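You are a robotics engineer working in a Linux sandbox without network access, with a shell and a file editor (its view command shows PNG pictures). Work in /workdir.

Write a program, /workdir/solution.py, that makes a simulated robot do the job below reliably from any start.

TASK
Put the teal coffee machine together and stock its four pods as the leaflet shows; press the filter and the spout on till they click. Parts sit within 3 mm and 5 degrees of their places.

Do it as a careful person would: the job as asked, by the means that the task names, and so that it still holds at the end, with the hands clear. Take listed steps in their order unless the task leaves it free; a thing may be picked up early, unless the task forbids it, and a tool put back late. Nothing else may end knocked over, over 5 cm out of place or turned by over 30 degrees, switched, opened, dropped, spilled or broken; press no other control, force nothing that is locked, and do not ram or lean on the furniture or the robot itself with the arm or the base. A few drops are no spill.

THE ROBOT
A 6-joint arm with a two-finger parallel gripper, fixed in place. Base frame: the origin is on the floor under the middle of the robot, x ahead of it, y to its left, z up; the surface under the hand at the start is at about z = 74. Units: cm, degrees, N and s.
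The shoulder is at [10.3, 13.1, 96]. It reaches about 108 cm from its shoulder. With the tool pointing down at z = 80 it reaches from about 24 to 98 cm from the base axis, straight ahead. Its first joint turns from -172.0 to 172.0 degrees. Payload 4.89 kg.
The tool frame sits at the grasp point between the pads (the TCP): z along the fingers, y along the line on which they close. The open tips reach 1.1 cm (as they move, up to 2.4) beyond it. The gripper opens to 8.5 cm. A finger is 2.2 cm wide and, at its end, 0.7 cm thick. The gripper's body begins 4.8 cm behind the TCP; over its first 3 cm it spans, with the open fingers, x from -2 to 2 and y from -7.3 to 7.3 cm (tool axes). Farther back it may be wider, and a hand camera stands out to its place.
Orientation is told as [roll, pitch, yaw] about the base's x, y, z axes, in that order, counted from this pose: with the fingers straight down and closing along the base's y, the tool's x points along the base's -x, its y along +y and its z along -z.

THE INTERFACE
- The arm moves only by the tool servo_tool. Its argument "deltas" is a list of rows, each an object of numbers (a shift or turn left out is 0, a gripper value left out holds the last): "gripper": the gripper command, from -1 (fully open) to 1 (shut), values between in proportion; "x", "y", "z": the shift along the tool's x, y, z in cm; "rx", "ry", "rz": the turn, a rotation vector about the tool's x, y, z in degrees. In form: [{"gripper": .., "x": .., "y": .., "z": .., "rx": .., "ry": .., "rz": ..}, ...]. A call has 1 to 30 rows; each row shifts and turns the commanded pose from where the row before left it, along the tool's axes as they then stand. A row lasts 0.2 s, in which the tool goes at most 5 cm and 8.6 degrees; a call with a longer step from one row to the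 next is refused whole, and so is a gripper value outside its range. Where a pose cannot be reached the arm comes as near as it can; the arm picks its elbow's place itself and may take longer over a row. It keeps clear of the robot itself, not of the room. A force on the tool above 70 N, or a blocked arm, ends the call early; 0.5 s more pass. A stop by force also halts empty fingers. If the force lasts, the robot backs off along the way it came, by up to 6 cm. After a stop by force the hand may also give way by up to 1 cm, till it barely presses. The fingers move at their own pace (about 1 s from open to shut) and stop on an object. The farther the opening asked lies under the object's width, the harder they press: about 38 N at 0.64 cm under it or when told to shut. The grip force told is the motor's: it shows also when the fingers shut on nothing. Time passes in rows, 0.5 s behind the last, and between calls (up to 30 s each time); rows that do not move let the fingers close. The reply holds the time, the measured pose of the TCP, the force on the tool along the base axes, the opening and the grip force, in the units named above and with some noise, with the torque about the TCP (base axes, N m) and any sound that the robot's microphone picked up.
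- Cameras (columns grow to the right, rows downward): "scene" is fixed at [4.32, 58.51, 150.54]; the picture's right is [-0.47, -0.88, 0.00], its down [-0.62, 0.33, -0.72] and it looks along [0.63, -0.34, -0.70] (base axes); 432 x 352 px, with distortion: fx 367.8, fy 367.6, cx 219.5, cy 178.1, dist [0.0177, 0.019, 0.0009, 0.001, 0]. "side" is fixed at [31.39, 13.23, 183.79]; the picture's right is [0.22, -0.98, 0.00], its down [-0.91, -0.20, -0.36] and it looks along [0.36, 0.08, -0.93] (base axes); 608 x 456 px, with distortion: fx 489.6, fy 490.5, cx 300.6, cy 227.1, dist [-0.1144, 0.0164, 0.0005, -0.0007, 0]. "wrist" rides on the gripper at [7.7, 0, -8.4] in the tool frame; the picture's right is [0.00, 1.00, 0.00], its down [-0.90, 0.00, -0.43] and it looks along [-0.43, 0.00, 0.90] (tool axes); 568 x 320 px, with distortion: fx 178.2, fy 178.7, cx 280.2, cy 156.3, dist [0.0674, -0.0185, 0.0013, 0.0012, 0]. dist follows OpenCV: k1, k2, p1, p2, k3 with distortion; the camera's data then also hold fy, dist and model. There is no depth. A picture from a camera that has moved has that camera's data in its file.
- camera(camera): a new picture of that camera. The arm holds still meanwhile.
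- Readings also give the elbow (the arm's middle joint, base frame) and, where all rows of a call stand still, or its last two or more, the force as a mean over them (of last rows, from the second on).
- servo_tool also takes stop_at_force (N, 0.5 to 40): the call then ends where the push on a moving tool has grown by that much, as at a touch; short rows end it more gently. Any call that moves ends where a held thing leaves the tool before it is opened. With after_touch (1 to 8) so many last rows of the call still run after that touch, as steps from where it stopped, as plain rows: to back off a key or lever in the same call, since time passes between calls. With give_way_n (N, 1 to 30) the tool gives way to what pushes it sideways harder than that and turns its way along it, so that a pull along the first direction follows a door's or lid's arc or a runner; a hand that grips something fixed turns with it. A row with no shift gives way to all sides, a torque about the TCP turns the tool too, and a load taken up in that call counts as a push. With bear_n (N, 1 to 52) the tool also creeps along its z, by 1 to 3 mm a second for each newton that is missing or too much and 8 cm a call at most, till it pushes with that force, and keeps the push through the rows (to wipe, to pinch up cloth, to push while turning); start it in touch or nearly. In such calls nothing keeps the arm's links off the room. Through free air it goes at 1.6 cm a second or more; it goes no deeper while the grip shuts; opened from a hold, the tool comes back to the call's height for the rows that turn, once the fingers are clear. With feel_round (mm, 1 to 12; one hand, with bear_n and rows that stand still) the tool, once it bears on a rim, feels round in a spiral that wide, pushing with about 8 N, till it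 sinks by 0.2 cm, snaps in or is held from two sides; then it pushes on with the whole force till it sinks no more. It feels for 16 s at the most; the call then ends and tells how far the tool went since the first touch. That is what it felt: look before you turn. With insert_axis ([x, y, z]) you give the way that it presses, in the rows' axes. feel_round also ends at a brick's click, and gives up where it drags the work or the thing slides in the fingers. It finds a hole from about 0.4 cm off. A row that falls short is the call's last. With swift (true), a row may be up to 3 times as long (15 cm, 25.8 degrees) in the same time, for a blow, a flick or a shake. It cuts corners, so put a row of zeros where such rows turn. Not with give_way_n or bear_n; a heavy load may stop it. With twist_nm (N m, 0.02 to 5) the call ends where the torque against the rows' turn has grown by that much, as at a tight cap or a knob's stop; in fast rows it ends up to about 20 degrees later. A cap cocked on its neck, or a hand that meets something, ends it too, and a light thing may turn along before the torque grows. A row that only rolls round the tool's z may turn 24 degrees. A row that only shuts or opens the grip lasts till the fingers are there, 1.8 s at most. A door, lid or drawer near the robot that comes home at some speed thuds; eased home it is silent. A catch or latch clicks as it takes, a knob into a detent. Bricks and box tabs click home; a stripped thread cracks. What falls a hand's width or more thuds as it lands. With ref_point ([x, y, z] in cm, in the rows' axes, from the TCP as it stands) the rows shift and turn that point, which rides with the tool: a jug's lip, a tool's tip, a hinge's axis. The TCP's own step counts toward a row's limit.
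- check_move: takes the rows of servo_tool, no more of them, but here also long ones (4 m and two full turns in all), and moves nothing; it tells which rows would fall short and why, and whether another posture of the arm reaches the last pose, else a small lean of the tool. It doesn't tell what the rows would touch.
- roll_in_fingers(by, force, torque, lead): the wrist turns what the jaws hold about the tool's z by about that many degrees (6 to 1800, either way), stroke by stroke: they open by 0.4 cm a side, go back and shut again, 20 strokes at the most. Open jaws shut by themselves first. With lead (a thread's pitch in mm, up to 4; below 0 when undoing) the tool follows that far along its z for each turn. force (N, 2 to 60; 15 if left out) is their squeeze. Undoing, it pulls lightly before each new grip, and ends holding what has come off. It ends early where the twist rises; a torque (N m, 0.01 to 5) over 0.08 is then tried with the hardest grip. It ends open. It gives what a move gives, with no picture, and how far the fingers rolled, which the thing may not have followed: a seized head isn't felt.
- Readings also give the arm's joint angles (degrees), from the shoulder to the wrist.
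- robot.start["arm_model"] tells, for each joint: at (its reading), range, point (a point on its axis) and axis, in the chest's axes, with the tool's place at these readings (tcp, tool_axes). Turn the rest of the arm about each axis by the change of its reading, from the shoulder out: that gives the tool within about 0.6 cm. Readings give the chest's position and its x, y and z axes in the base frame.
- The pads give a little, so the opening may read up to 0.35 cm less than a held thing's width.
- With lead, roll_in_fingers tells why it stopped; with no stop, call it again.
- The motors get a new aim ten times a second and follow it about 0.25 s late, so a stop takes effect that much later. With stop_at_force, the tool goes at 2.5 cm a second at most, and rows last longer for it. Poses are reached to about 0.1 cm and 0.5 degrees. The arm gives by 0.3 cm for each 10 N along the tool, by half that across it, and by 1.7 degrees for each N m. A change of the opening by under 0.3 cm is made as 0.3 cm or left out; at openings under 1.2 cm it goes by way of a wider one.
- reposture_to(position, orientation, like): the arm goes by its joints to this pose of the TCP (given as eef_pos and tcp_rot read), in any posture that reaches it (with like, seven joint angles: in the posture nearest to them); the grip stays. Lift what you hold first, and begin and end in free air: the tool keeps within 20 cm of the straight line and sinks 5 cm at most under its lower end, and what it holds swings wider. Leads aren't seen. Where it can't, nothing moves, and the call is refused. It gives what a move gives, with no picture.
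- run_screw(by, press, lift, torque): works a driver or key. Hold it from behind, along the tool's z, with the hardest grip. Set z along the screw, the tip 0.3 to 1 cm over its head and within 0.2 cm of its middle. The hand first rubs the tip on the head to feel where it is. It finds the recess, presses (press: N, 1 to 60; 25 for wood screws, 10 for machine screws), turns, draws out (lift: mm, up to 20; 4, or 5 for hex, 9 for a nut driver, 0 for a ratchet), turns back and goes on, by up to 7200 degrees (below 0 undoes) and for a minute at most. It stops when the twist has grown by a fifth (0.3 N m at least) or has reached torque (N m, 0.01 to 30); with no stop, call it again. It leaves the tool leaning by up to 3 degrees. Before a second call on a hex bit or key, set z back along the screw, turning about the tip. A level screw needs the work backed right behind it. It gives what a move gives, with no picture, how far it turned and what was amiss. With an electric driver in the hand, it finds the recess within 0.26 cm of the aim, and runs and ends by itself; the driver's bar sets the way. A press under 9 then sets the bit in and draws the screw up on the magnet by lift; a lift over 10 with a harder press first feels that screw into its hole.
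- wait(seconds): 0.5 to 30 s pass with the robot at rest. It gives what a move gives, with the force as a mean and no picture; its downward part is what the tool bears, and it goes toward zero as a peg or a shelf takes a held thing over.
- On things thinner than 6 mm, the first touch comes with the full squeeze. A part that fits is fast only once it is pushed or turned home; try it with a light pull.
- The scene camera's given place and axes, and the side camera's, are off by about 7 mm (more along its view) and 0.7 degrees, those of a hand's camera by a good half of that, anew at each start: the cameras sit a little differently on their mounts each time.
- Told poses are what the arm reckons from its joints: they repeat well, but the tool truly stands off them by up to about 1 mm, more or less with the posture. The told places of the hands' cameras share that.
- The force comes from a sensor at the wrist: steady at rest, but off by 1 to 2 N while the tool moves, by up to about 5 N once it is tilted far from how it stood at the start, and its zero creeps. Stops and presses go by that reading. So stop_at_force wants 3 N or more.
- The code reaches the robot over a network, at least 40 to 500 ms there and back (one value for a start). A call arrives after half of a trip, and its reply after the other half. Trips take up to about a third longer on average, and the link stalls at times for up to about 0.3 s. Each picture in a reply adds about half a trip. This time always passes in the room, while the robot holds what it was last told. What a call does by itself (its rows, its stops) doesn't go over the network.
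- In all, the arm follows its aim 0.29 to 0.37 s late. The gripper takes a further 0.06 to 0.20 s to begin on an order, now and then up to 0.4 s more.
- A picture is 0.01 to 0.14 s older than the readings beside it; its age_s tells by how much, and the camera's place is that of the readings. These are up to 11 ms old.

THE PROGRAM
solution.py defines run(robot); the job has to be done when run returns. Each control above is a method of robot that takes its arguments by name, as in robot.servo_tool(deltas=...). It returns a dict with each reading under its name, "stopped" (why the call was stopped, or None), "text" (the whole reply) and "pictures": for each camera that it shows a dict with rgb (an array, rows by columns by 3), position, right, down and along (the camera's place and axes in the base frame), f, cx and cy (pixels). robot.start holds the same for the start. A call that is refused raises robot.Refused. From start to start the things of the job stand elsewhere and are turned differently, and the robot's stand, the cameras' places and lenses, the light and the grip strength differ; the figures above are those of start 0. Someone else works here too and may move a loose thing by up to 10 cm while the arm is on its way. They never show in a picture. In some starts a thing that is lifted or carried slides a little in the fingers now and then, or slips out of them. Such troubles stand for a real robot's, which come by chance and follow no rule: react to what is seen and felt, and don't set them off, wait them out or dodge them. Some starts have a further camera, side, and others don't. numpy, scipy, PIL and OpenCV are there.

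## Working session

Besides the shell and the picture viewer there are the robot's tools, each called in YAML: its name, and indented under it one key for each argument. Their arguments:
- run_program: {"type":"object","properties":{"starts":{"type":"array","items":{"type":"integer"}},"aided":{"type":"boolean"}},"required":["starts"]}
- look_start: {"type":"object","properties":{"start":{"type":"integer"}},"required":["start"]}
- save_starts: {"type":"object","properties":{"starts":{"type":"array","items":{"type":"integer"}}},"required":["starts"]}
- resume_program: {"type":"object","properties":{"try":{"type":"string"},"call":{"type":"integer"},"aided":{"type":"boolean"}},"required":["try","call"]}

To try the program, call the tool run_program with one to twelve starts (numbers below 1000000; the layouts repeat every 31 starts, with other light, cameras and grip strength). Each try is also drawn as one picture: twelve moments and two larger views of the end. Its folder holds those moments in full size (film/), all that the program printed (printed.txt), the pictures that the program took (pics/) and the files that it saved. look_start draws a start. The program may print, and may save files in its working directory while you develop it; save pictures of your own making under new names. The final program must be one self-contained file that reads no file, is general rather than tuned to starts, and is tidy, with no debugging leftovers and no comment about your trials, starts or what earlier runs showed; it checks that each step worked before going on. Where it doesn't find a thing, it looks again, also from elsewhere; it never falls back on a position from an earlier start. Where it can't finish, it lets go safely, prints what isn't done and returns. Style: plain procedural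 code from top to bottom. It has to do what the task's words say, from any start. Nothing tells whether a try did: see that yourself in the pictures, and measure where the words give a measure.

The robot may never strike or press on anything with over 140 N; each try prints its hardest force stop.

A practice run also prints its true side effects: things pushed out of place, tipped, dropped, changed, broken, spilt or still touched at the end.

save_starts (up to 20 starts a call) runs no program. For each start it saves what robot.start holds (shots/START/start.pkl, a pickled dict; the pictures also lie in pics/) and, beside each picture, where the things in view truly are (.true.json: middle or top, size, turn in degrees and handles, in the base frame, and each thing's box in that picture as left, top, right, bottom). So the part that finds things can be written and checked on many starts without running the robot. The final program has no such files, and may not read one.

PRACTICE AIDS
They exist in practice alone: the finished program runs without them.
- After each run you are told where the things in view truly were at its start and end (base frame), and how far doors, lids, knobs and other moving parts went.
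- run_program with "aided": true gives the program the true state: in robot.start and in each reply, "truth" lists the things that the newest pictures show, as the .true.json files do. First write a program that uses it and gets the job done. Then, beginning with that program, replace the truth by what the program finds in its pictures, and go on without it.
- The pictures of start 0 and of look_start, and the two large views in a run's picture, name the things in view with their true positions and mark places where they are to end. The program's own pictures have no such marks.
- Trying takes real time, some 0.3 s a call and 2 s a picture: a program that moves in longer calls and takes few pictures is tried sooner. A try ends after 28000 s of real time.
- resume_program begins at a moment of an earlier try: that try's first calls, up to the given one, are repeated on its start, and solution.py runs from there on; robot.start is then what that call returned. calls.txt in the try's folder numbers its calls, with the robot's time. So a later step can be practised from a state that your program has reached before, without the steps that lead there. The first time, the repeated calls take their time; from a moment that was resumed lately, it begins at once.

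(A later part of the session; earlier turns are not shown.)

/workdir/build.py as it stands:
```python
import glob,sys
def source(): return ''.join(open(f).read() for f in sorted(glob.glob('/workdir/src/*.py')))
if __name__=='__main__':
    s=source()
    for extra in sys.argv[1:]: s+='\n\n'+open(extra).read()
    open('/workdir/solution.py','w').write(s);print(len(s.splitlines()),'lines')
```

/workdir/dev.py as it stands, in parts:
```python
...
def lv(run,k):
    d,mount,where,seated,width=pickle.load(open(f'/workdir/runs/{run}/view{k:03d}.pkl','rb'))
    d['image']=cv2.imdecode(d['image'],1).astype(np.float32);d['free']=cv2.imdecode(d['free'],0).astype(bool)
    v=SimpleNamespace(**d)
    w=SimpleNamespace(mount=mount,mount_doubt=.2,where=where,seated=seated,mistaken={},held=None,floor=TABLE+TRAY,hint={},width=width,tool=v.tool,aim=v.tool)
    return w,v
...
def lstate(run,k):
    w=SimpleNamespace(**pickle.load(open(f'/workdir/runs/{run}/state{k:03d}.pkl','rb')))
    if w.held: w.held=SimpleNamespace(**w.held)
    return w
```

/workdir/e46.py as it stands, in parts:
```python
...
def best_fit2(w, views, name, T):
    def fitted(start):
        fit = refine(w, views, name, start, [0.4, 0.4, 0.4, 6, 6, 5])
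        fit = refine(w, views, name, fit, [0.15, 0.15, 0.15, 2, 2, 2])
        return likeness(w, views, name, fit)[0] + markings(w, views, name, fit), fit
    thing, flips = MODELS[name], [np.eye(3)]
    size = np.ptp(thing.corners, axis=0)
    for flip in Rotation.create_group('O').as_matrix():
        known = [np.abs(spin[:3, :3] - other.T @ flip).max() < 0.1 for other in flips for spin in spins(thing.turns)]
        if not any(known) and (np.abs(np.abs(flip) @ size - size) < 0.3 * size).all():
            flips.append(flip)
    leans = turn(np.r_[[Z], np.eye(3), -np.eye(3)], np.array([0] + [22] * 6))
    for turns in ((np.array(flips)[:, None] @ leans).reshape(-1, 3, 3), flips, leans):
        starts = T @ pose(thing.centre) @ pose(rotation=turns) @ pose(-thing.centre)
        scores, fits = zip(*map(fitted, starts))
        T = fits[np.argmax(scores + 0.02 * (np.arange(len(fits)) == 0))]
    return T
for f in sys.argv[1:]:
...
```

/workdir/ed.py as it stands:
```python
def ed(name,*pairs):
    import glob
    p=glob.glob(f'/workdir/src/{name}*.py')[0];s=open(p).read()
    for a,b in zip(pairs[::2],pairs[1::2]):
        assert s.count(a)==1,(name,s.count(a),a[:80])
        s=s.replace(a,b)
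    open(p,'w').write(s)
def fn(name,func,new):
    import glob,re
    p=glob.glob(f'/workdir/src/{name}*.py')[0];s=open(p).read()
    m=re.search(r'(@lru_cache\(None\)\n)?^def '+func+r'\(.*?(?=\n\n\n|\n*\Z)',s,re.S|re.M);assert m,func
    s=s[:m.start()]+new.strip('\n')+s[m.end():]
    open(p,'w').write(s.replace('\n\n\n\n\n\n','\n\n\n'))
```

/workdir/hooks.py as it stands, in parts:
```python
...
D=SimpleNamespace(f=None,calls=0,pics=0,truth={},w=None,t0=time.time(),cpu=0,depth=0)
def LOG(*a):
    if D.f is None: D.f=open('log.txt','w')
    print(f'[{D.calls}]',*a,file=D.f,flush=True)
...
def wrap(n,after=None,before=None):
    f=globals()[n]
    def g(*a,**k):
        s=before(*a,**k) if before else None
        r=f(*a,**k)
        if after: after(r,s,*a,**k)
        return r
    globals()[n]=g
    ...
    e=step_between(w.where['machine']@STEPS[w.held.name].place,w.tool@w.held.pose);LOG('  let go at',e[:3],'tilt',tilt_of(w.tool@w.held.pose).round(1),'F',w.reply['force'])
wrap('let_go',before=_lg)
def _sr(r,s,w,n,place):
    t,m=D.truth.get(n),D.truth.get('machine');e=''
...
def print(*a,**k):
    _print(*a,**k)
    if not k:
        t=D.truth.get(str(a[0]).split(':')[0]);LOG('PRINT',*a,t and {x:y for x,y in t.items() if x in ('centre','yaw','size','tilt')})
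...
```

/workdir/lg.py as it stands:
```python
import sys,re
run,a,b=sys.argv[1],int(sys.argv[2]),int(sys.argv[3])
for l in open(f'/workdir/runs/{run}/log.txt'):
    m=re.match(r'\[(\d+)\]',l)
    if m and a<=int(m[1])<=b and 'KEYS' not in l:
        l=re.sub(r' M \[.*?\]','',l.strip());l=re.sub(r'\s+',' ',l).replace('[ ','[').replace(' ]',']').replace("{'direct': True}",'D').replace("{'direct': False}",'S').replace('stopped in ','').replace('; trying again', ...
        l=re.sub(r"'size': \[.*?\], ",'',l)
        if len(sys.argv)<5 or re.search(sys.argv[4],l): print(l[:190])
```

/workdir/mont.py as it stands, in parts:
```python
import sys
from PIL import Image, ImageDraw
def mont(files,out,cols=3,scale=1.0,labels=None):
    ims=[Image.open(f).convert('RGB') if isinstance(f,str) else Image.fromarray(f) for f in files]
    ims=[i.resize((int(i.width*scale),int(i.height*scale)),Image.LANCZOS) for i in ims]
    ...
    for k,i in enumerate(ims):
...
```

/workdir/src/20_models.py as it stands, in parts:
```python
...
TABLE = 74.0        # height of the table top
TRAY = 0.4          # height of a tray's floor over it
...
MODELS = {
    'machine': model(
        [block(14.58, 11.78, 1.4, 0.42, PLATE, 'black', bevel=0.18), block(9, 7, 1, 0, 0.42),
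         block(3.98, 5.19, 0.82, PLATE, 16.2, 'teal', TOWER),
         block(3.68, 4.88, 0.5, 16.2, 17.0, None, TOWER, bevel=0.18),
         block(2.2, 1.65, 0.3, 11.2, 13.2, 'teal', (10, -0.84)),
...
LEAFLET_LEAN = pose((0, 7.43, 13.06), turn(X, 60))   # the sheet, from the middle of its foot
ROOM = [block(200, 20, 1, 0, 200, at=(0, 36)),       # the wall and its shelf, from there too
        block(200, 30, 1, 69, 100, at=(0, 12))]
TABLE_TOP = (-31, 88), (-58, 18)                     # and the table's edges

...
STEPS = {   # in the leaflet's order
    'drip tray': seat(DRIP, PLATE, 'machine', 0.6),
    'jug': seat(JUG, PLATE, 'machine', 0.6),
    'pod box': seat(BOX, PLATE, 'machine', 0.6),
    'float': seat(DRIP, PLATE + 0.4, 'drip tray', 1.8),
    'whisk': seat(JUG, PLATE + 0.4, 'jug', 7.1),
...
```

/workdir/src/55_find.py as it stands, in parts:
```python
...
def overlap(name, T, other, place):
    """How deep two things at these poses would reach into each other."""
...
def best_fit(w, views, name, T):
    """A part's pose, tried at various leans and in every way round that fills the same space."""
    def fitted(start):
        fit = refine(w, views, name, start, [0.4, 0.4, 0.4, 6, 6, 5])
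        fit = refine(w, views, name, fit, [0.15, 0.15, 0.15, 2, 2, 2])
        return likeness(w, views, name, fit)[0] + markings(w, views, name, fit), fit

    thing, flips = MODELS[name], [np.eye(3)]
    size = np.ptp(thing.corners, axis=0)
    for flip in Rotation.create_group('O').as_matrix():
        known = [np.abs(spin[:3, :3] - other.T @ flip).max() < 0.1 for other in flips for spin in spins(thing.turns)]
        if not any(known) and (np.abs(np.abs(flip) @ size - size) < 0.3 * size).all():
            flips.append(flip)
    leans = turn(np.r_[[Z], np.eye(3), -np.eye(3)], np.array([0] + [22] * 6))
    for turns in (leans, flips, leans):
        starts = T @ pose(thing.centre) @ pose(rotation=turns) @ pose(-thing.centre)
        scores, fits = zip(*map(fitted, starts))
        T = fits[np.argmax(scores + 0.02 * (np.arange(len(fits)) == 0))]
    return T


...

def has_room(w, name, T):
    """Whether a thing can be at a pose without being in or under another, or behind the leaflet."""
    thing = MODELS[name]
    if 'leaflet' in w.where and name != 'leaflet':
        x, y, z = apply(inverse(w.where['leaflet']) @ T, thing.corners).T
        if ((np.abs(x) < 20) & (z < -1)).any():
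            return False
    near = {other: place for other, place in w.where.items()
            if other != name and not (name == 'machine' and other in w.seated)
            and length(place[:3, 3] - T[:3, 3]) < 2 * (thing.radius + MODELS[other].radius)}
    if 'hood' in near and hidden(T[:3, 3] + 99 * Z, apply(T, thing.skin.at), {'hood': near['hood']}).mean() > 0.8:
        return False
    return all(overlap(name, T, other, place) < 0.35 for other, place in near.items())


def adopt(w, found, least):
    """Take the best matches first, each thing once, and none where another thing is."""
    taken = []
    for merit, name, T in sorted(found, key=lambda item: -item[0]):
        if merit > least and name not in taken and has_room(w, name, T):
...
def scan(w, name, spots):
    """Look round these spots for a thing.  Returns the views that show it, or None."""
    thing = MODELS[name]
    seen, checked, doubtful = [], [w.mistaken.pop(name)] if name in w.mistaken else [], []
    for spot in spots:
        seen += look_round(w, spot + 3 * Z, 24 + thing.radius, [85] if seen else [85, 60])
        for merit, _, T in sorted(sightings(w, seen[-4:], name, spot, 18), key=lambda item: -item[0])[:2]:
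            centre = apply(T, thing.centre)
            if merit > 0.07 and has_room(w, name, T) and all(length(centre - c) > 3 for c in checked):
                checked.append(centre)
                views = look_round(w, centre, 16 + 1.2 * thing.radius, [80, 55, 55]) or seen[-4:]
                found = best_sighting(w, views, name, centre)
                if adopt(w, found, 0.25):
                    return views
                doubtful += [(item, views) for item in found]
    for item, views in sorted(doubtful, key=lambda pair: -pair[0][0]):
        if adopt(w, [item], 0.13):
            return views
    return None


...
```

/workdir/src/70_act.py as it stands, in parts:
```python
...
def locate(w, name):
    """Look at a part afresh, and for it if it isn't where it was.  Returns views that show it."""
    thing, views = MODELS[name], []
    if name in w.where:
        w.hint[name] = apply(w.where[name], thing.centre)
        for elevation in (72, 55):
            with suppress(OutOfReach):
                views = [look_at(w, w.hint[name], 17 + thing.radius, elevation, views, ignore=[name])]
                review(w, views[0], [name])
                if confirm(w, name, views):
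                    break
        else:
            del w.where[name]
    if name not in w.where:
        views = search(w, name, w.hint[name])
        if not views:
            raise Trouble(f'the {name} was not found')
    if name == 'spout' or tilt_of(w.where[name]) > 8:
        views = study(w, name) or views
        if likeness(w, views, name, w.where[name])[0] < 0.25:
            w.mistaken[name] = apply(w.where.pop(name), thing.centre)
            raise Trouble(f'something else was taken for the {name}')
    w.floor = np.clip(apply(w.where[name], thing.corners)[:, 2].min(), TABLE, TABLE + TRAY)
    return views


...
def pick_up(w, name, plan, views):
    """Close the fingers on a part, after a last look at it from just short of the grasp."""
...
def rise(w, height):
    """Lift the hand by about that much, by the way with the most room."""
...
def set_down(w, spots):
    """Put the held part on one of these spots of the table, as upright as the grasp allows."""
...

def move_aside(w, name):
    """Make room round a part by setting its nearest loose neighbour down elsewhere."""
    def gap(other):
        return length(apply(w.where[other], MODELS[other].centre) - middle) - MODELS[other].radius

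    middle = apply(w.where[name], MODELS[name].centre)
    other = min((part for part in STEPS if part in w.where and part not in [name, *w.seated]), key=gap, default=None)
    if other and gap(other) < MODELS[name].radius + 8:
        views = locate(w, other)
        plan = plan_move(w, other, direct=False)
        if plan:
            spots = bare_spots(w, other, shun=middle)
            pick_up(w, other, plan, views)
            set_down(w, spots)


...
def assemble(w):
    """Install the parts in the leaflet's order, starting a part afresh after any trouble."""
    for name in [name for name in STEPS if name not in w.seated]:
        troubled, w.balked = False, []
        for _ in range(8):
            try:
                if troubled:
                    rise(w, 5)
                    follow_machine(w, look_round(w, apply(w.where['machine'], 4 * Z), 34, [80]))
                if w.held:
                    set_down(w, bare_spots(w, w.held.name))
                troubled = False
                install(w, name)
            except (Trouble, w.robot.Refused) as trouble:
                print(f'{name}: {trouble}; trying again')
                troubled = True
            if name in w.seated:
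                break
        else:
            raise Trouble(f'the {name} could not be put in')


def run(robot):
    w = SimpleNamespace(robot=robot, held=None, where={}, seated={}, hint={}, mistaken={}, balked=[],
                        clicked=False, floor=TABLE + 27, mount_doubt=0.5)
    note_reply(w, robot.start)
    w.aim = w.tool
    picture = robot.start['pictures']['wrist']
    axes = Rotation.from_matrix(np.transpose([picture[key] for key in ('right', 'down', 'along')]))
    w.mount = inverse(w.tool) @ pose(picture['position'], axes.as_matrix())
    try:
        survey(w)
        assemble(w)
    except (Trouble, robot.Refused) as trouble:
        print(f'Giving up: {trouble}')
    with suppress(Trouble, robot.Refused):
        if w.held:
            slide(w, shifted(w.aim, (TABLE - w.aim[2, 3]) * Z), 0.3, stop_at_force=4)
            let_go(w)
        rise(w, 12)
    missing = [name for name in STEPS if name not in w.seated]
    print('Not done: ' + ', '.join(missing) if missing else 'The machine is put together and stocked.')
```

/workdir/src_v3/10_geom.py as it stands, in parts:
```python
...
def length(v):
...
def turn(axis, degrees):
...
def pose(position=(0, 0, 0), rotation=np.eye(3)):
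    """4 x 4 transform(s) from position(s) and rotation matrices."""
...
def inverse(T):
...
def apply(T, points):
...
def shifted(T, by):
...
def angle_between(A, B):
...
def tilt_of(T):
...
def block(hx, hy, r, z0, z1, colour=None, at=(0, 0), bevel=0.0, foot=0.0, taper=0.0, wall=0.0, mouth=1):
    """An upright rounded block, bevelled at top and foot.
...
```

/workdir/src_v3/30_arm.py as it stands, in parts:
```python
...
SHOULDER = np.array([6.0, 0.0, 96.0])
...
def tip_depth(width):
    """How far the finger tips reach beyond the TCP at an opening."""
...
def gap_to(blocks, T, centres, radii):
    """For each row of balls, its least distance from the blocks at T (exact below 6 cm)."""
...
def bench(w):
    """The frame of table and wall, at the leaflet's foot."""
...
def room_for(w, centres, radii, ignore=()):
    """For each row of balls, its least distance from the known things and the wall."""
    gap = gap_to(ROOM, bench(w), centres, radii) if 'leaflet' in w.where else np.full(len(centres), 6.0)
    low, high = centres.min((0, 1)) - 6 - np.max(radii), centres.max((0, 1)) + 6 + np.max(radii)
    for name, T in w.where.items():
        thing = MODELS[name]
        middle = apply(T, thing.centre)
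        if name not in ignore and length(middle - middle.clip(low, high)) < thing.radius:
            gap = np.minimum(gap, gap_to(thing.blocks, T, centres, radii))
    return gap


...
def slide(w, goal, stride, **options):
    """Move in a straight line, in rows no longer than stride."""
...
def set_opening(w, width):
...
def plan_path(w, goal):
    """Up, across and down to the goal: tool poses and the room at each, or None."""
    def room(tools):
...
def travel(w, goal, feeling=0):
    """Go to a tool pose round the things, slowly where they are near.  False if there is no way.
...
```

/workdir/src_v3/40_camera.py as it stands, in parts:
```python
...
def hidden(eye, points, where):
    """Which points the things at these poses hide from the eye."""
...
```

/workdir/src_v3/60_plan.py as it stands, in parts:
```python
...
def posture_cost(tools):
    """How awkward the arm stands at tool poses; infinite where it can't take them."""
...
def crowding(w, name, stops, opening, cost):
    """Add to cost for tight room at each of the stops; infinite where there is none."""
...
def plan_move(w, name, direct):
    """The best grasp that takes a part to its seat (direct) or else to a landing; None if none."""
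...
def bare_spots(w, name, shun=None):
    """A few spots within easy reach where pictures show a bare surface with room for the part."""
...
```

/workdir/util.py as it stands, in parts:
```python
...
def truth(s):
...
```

View /workdir/v/a.png

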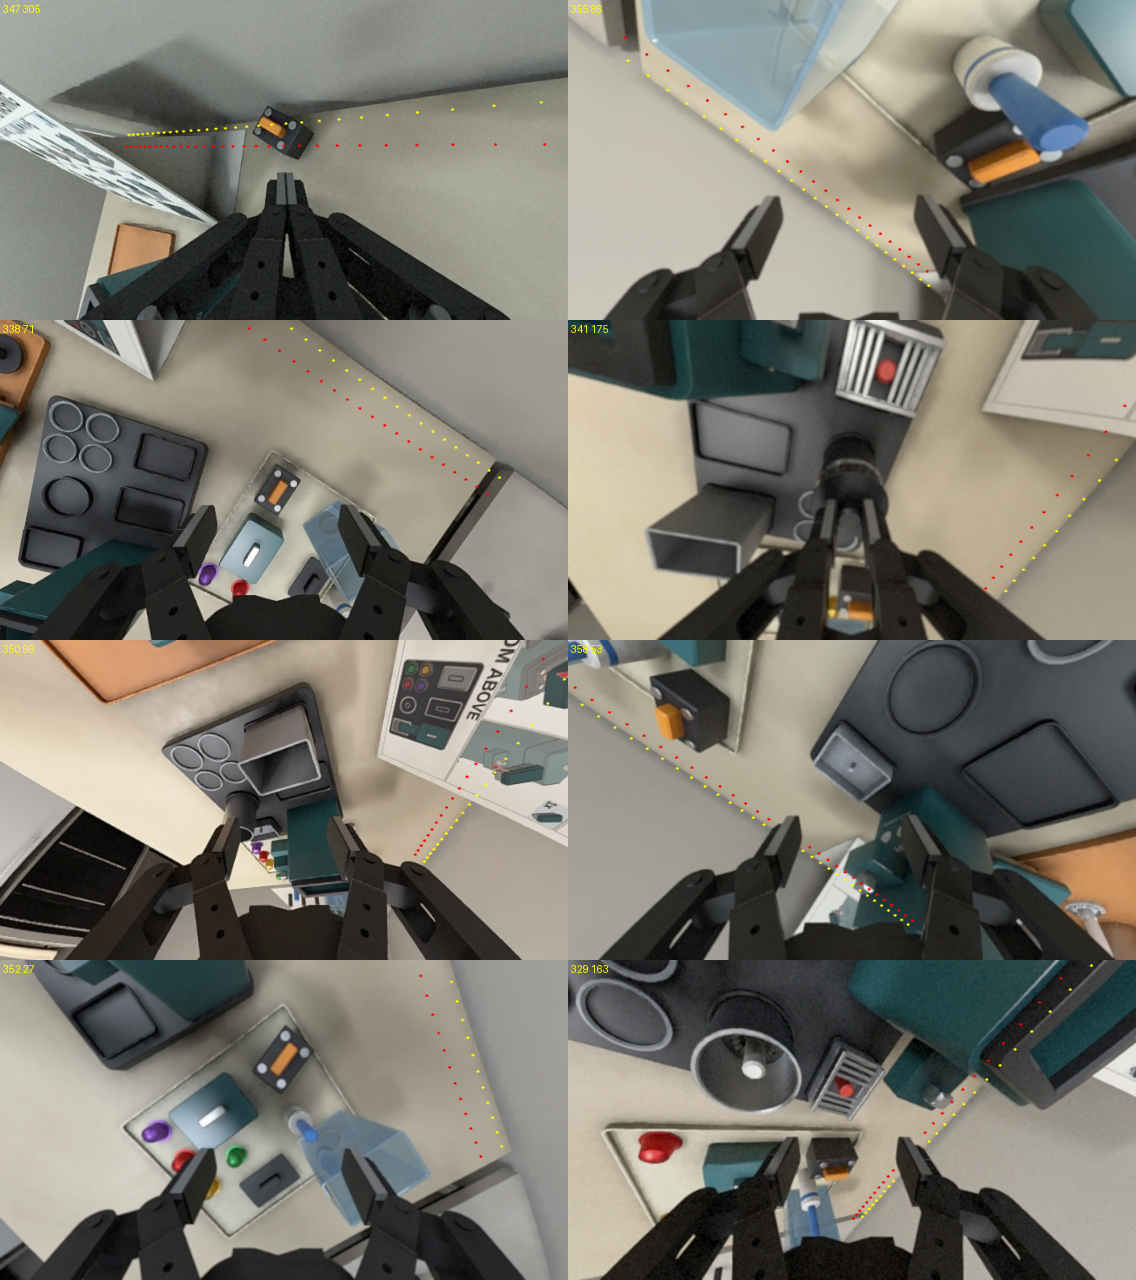

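```bash
cd /workdir && python3 - <<'E'
from ed import *
ed('20','''ROOM = [block(200, 20, 1, 0, 200, at=(0, 36)),       # the wall and its shelf, from there too
        block(200, 30, 1, 69, 100, at=(0, 12))]
TABLE_TOP = (-31, 88), (-58, 18)                     # and the table's edges''',
'''TABLE_TOP = (-31, 88), (-58, 18)                     # the table's edges, from there too
WALL_GAP = 16, 22                                    # least and greatest distance of the wall
WALL = [block(200, 20, 1, 0, 200, at=(0, 20)), block(200, 30, 1, 69, 100)]      # with its shelf''')
ed('30','''    gap = gap_to(ROOM, bench(w), centres, radii) if 'leaflet' in w.where else np.full(len(centres), 6.0)
''','''    gap = np.full(len(centres), 6.0)
    if 'leaflet' in w.where:
        gap = gap_to(WALL, bench(w) @ pose(w.wall * Y), centres, radii)
''')
ed('20','block(200, 30, 1, 69, 100)]','block(200, 34, 1, 69, 100, at=(0, -4))]')
fn('55','has_room','''
def has_room(w, name, T):
    """Whether a thing can be at a pose: on the table, not in another and not behind the leaflet."""
    thing = MODELS[name]
    middle = apply(T, thing.centre)
    if 'leaflet' in w.where and name != 'leaflet':
        x, y, z = apply(inverse(w.where['leaflet']) @ T, thing.corners).T
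        (left, right), (front, back) = TABLE_TOP
        along, deep, _ = apply(inverse(bench(w)), middle)
        if ((np.abs(x) < 20) & (z < -1)).any() or not (left - 2 < along < right + 2 and front < deep < back + 4):
            return False
    for other, place in w.where.items():
        near = length(place[:3, 3] - T[:3, 3]) < 2 * (thing.radius + MODELS[other].radius)
        if near and other != name and not (name == 'machine' and other in w.seated):
            inside = (MODELS[other].blocks[0].planes @ np.r_[apply(inverse(place), middle), 1]).max() < 0
            if inside and other in ('hood', 'tank') and name != 'filter' or overlap(name, T, other, place) > 0.35:
                return False
    return True
''')
ed('55','''    for turns in (leans, flips, leans):
        starts = T @ pose(thing.centre) @ pose(rotation=turns) @ pose(-thing.centre)
        scores, fits = zip(*map(fitted, starts))
        T = fits[np.argmax(scores + 0.02 * (np.arange(len(fits)) == 0))]
''','''    for turns in ((np.array(flips)[:, None] @ leans).reshape(-1, 3, 3), flips, leans):
        starts = T @ pose(thing.centre) @ pose(rotation=turns) @ pose(-thing.centre)
        scores, fits = map(np.array, zip(*map(fitted, starts)))
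        T = fits[np.argmax(scores + 0.04 * (angle_between(fits, T) < 45) + 0.02 * (np.arange(len(fits)) == 0))]
''',
'''                doubtful += [(item, views) for item in found]
    for item, views in sorted(doubtful, key=lambda pair: -pair[0][0]):
''','''                doubtful += [(item[0] - length(centre - spots[0]) / 500, item, views) for item in found]
    for _, item, views in sorted(doubtful, key=lambda entry: -entry[0]):
''')
ed('70','''    w.floor = np.clip(apply(w.where[name], thing.corners)[:, 2].min(), TABLE, TABLE + TRAY)
''','''    corners = apply(w.where[name], thing.corners)
    w.floor = np.clip(corners[:, 2].min(), TABLE, TABLE + TRAY)
    w.wall = np.clip(apply(inverse(bench(w)), corners)[:, 1].max(), w.wall, WALL_GAP[1])
''','floor=TABLE + 27,','floor=TABLE + 27, wall=WALL_GAP[0],','for _ in range(8):','for _ in range(12):',
'''        move_aside(w, name)
''','''        make_room(w, name)
''')
fn('70','move_aside','''
def drag_out(w, name):
    """Bear on a part with the shut fingers and draw it to where it has more room."""
    thing, T = MODELS[name], w.where[name]
    points, middle = apply(T, thing.skin.at), apply(T, thing.balance)
    shifts = 8 * turn(Z, np.arange(0, 360, 30)) @ X
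    now, *later = [room_for(w, points + k * shifts[:, None], 0.0, [name]) for k in (0, 0.2, 0.5, 1)]
    merit = (later[-1] - 10 * (now.clip(0, 0.5) - np.min(later, 0)).clip(0)
             - np.abs(length((middle + shifts - SHOULDER)[:, :2]) - 60) / 4
             + np.random.random(len(shifts)))       # so that a blocked way isn't tried for ever
    top = points[(thing.skin.normal @ T[2, :3] > 0.8) & ~hidden(middle + 99 * Z, points, w.where)]
    top = top[np.argsort(length((top - middle)[:, :2]))[:15:3]]
    bearing, lean, roll = np.mgrid[0:360:45, 0:41:20, 0:360:45].reshape(3, -1)
    hands = pose(rotation=turn(Z, bearing) @ turn(Y, 180 - lean) @ turn(Z, roll)) @ pose(-tip_depth(0) * Z)
    tools = (pose(top)[:, None] @ hands).reshape(-1, 4, 4)
    cost = posture_cost(tools) + np.repeat(length((top - middle)[:, :2]), len(hands))
    cost = crowding(w, None, [shifted(tools, k * Z) for k in (1.2, 4)], 0, cost)
    set_opening(w, 0)
    for shift in shifts[np.argsort(-merit)[:4]]:
        total = crowding(w, name, [shifted(tools, k * shift) for k in (0, 0.5, 1)], 0, cost)
        if np.isfinite(total).any() and travel(w, shifted(tools[total.argmin()], 2 * Z)):
            slide(w, shifted(w.aim, -2.8 * Z), 0.15, stop_at_force=4)
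            start = w.tool
            slide(w, shifted(w.aim, shift), 0.4, bear_n=7, give_way_n=12, insert_axis=(-w.tool[2, :3]).tolist())
            w.where[name] = shifted(T, (w.tool - start)[:3, 3] * [1, 1, 0])
            return rise(w, 4)


def make_room(w, name):
    """Free a part for a grasp: set its nearest neighbour aside if that can help, else drag it out."""
    def gap(other):
        return length(apply(w.where[other], MODELS[other].centre) - middle) - MODELS[other].radius

    middle = apply(w.where[name], MODELS[name].centre)
    loose = [part for part in STEPS if part in w.where and part not in [name, *w.seated]]
    cleared = SimpleNamespace(**{**vars(w), 'where': {k: T for k, T in w.where.items() if k not in loose}})
    if loose and plan_move(cleared, name, direct=False):
        other = min(loose, key=gap)
        views = locate(w, other)
        plan = plan_move(w, other, direct=False)
        if plan:
            spots = bare_spots(w, other, shun=middle)
            pick_up(w, other, plan, views)
            return set_down(w, spots)
    drag_out(w, name)
''')
s=open('dev.py').read()
s=s.replace("seated=seated,mistaken={},","seated=seated,mistaken={},wall=16,balked=[],").replace("    if w.held: w.held=SimpleNamespace(**w.held)","    if w.held: w.held=SimpleNamespace(**w.held)\n    w.wall=getattr(w,'wall',16)")
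open('dev.py','w').write(s)
s=open('hooks.py').read()
s=s.replace("wrap('let_go',before=_lg)","wrap('let_go',before=_lg)\nwrap('drag_out',lambda r,s,w,n:LOG('  dragged',n,w.where[n][:3,3]-s[:3,3],D.truth.get(n)),lambda w,n:w.where[n])")
open('hooks.py','w').write(s)
E
export OMP_NUM_THREADS=1; cat > e48.py <<'E'
exec(open('/workdir/dev.py').read())
w,_=lv('017_start347',316);name='brew unit'
corners=apply(w.where[name],MODELS[name].corners);w.floor=74
w.wall=np.clip(apply(inverse(bench(w)), corners)[:, 1].max(), w.wall, WALL_GAP[1]);print(w.wall)
for d in (True,False):
    p=plan_move(w,name,d);print(p and (p.cost,p.group.width,180-tilt_of(p.pick),bool(plan_path(w,p.pick@pose(-4.5*Z)))))
E
python3 e48.py; python3 build.py hooks.py; cp runs/017_start371/state269.pkl resume.pkl; sed -n 265,272p runs/017_start371/calls.txt
```

```text
21.447074262973487
(np.float64(3.7202629462444246), np.float64(4.0), np.float64(22.625752618453163), True)
(np.float64(3.3706899841069866), np.float64(4.0), np.float64(22.625752618453163), True)
1872 lines
265 660.4 s servo_tool
266 668.5 s servo_tool
267 671.3 s servo_tool
268 674.4 s servo_tool
269 674.6 s camera
270 678.1 s servo_tool
271 678.2 s camera
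272 682.3 s servo_tool
```

resume_program:
  try: "017_start371"
  call: 268
  aided: true

```text
start 371: the program ran to its end; ended at 1420 s after 282 calls; force stops 0; side effects: none; picture: runs/018_start371/film.png
truly, at the start (base frame, cm): teal coffee machine middle [70.4, 29.5, 82.5], turned -49.0 degrees; drip tray middle [40.6, 42.2, 75.5], turned -47.0 degrees; red float middle [48.2, 44.9, 75.8], turned 51.0 degrees; cup grid middle [33.8, 47.6, 75.2], turned -45.0 degrees; grey pod box middle [47.6, 62.1, 78.4], turned -45.0 degrees; grey box lid middle [53.6, 56.1, 75.5], turned -45.0 degrees; frother jug middle [40.5, 55.0, 78.1], turned -45.0 degrees; frother whisk middle [46.2, 49.3, 77.5], turned -45.0 degrees; round frother lid middle [59.8, 50.5, 75.6], turned -45.0 degrees; clear water tank middle [104.1, 6.9, 81.4], turned -38.0 degrees; black tank lid middle [96.4, -2.9, 75.5], turned -38.0 degrees; brew unit middle [91.0, 17.8, 77.7], turned -38.0 degrees; teal machine hood middle [85.4, 6.6, 76.9], turned -38.0 degrees; gold coffee pod middle [86.6, -6.5, 75.8], turned -38.0 degrees; purple coffee pod middle [77.1, 1.0, 75.8], turned -38.0 degrees; green coffee pod middle [91.4, -10.2, 75.8], turned -38.0 degrees
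truly, at the end (base frame, cm): teal coffee machine middle [70.4, 29.5, 82.5], turned -49.0 degrees; drip tray middle [71.9, 17.6, 77.3], turned -49.0 degrees; red float middle [71.9, 17.6, 78.0], turned 4.0 degrees; cup grid middle [71.9, 17.6, 78.6], turned -48.0 degrees; grey pod box middle [68.3, 41.3, 80.2], turned -49.0 degrees; grey box lid middle [68.3, 41.2, 84.7], turned -49.0 degrees; frother jug middle [66.1, 25.1, 79.9], turned -168.0 degrees; frother whisk middle [66.2, 25.1, 79.7], turned -20.0 degrees; round frother lid middle [66.1, 25.0, 84.3], turned -93.0 degrees; clear water tank middle [74.6, 33.9, 83.2], turned -48.0 degrees; black tank lid middle [74.6, 33.9, 90.7], turned -48.0 degrees; brew unit middle [81.6, 26.0, 89.8], turned -49.0 degrees; teal machine hood middle [81.6, 26.0, 92.7], turned -48.0 degrees; gold coffee pod middle [59.9, 36.1, 77.6], turned -116.0 degrees; purple coffee pod middle [63.1, 32.4, 77.6], turned -161.0 degrees; green coffee pod middle [56.2, 32.9, 77.6], turned 124.0 degrees
tank lid: no grasp on the tank lid can be reached; trying again
The machine is put together and stocked.
```

```bash
cd /workdir && rm resume.pkl; python3 lg.py 018_start371 0 112 | cut -c1-250
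```

```text
[0] ===== tank lid clock 674.4 real 513
[0] search tank lid [87.89 17.99 96.94] {}
[10] search -> tank lid True [79.46 14.17 74.9] tilt 9.0 [0.46 734.09]
[20] study [0.47 1616.05] dark 0.0 up [0.17 -0.11 -0.98 76.42] turned 178.0
[20] plan D None
[20] plan S None
[20] plan S None
[23] 21 stop_at=4 F [0.0, 0.6, 0.8] w 0.0 at | row 16: FORCE
[24] 22 bear_n=7 give_wa=12 F [1.1, 2.7, 7.1] w 0.0 at |
[25] dragged tank lid [-3.98 -6.99 0.] {'name': 'black tank lid', 'centre': [75.5, 7.3, 75.1], 'yaw': 125.0, 'tilt': 180, 'foot_top_z': [74.0, 76.3]}
[25] PRINT tank lid: no grasp on the tank lid can be reached {'centre': [75.5, 7.3, 75.1], 'yaw': 125.0, 'tilt': 180}
[28] machine True [0.07 -0.03 -0.03 -0.09 -0.08 0.18] [0.61 2175.51] err [0.06 -0.01 0.05] yaw 0.5
[28] ===== tank lid clock 759.1 real 603
[30] confirm True [0.54 467.54] moved [-0.13 0.03 0.15] z 76.56
[39] study [0.45 1526.23] dark 0.0 up [0.09 -0.01 -1. 76.27] turned 5.0
[39] plan D None
[39] plan S cost 22.4 width 5.8 skew 0 tcp [0. -5.1 -0.12] pick tilt 60 put tilt False cpu 0.2
[46] confirm True [0.48 444.73] moved [-0.04 -0.01 -0.01] z 76.26
[51] picked w 5.8 held-plan [0.06 -0.07 0.32 1.03 0.07 -0.39]
[54] hold [-0. 0.02 -0. 0.02 -0.07 -0.08] [0.41 462.68] w 5.8
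[55] 27 stop_at=4 F [-0.3, 0.6, 0.3] w 5.8 at [8.9 -31.52 -11.84] | row 24: FORCE
[55] let go at [8.9 -31.52 -11.84] tilt 59.8 F [-0.3, 0.6, 0.3]
[57] ===== tank lid clock 836.1 real 672
[59] confirm False [0.06 242.04] moved [0. 0. 0.] z 77.85
[61] confirm False [0.06 307.9] moved [0. 0. 0.] z 77.85
[61] search tank lid [57.76 5.79 78.43] {}
[71] search -> tank lid True [56.79 6.79 74.03] tilt 4.0 [0.76 803.72]
[71] plan D cost 1.6 width 1.38 skew 0 tcp [0. 0. 3.97] pick tilt 4 put tilt 0 cpu 0.1
[74] confirm True [0.71 325.66] moved [0.02 0. 0.01] z 74.04 err [0.07 -0.07 0.09] yaw -0.4
[79] picked w 1.41 held-plan [-0.01 -0.06 0.02 0.04 -0.5 -0.31] err [0.1 -0.07 0.02] yaw -0.0
[82] hold [-0. 0. 0.01 0.01 -0.02 0.01] [0.54 260.94] w 1.41 err [0.09 0.05 -0.] yaw 0.5
[82] machine True [-0.06 0.02 0.04 -0.01 0. -0.19] [0.6 2180.92] err [0.03 0.05 0.09] yaw 0.3
[85] 6 stop_at=5 F [0.8, 0.1, 0.8] w 1.41 at [0.02 0.09 -0.09] | row 6: FORCE
[85] let go at [0.02 0.09 -0.09] tilt 0.2 F [0.8, 0.1, 0.8]
[90] machine True [0.03 0. -0. 0.02 0.05 0.03] [0.51 1568.08] err [0.06 0.03 0.09] yaw 0.4
[90] sits True seen [-0.09 0.06 -0.02 -1.06 0.17 0.1] TRUE off seat [-0.06 -0.01 -0.13]
[90] ===== brew unit clock 916.9 real 749
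[92] confirm True [0.76 435.18] moved [0.04 -0.05 0.01] z 74.42 err [0.05 0.02 0.02] yaw -0.1
[92] plan D cost 1.4 width 1.4 skew 0 tcp [0. -0.6 8.27] pick tilt 0 put tilt 0 cpu 0.8
[95] confirm True [0.84 451.1] moved [-0.03 0.01 0.] z 74.42 err [0.02 0.03 0.02] yaw -0.3
[100] picked w 1.41 held-plan [0.08 0.05 0.07 0.02 -0.41 -0.11] err [0.03 0.01 0.04] yaw -0.2
[103] hold [0.01 0. -0. -0.02 0.02 0.] [0.73 393.81] w 1.41 err [0.07 0.02 -0.02] yaw -0.5
[103] machine True [0.02 0.01 -0.01 0.02 -0.08 0.1] [0.64 1862.43] err [0.07 0.03 0.08] yaw 0.5
[107] 20 stop_at=5 F [0.5, -0.1, 0.9] w 1.41 at [0.02 0.03 0.01] | row 20: FORCE
[107] let go at [0.02 0.03 0.01] tilt 0.2 F [0.5, -0.1, 0.9]
[112] machine True [0.02 -0.01 0. 0.07 -0.11 0.06] [0.54 1374.54] err [0.06 0.01 0.08] yaw 0.5
[112] sits True seen [-0.2 -0.09 -0.03 -0.62 1.33 -0.08] TRUE off seat [0.02 0.02 -0.09]
[112] ===== hood clock 971.7 real 807
```

```bash
cd /workdir && ls && wc -l src/*.py
```

```text
P30.pkl
__pycache__
ba.py
build.py
cal12.pkl
cal12b.pkl
cal12c.pkl
cal3.pkl
cal30.pkl
dev.py
devgeom.py
devlib.py
dimfit.py
e1.py
e10.py
e11.py
e12.py
e13.py
e14.py
e15.py
e16.py
e2.py
e20.py
e21.py
e22.py
e23.py
e24.py
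e25.py
e26.py
e27.py
e28.py
e29.py
e29b.py
e3.py
e30.py
e30b.py
e31.py
e32.py
e32b.py
e4.py
e40.py
e41.py
e42.py
e43.py
e44.py
e45.py
e46.py
e47.py
e48.py
e5.py
e6.py
e7.py
e8.py
e9.py
ed.py
f1.py
f2.py
f3.py
f4.py
f5.py
g1.py
g2.py
g3.py
g4.py
g5.py
g6.py
g7.py
given.pkl
hooks.py
kin.py
leaf.py
leaflets.pkl
lg.py
mach30.pkl
mont.py
ortho.py
pics
probe.py
runs
shapefit.py
shots
solution.py
spout30.pkl
src
src_v1
src_v2
src_v3
start0
stats.py
summ.py
t_look.py
tour3.pkl
tour30.pkl
tourplan.py
util.py
v
vv.py
vw.py
   27 src/00_head.py
  172 src/10_geom.py
  147 src/20_models.py
  279 src/30_arm.py
  108 src/40_camera.py
  233 src/50_vision.py
  240 src/55_find.py
  200 src/60_plan.py
  372 src/70_act.py
 1778 total
```

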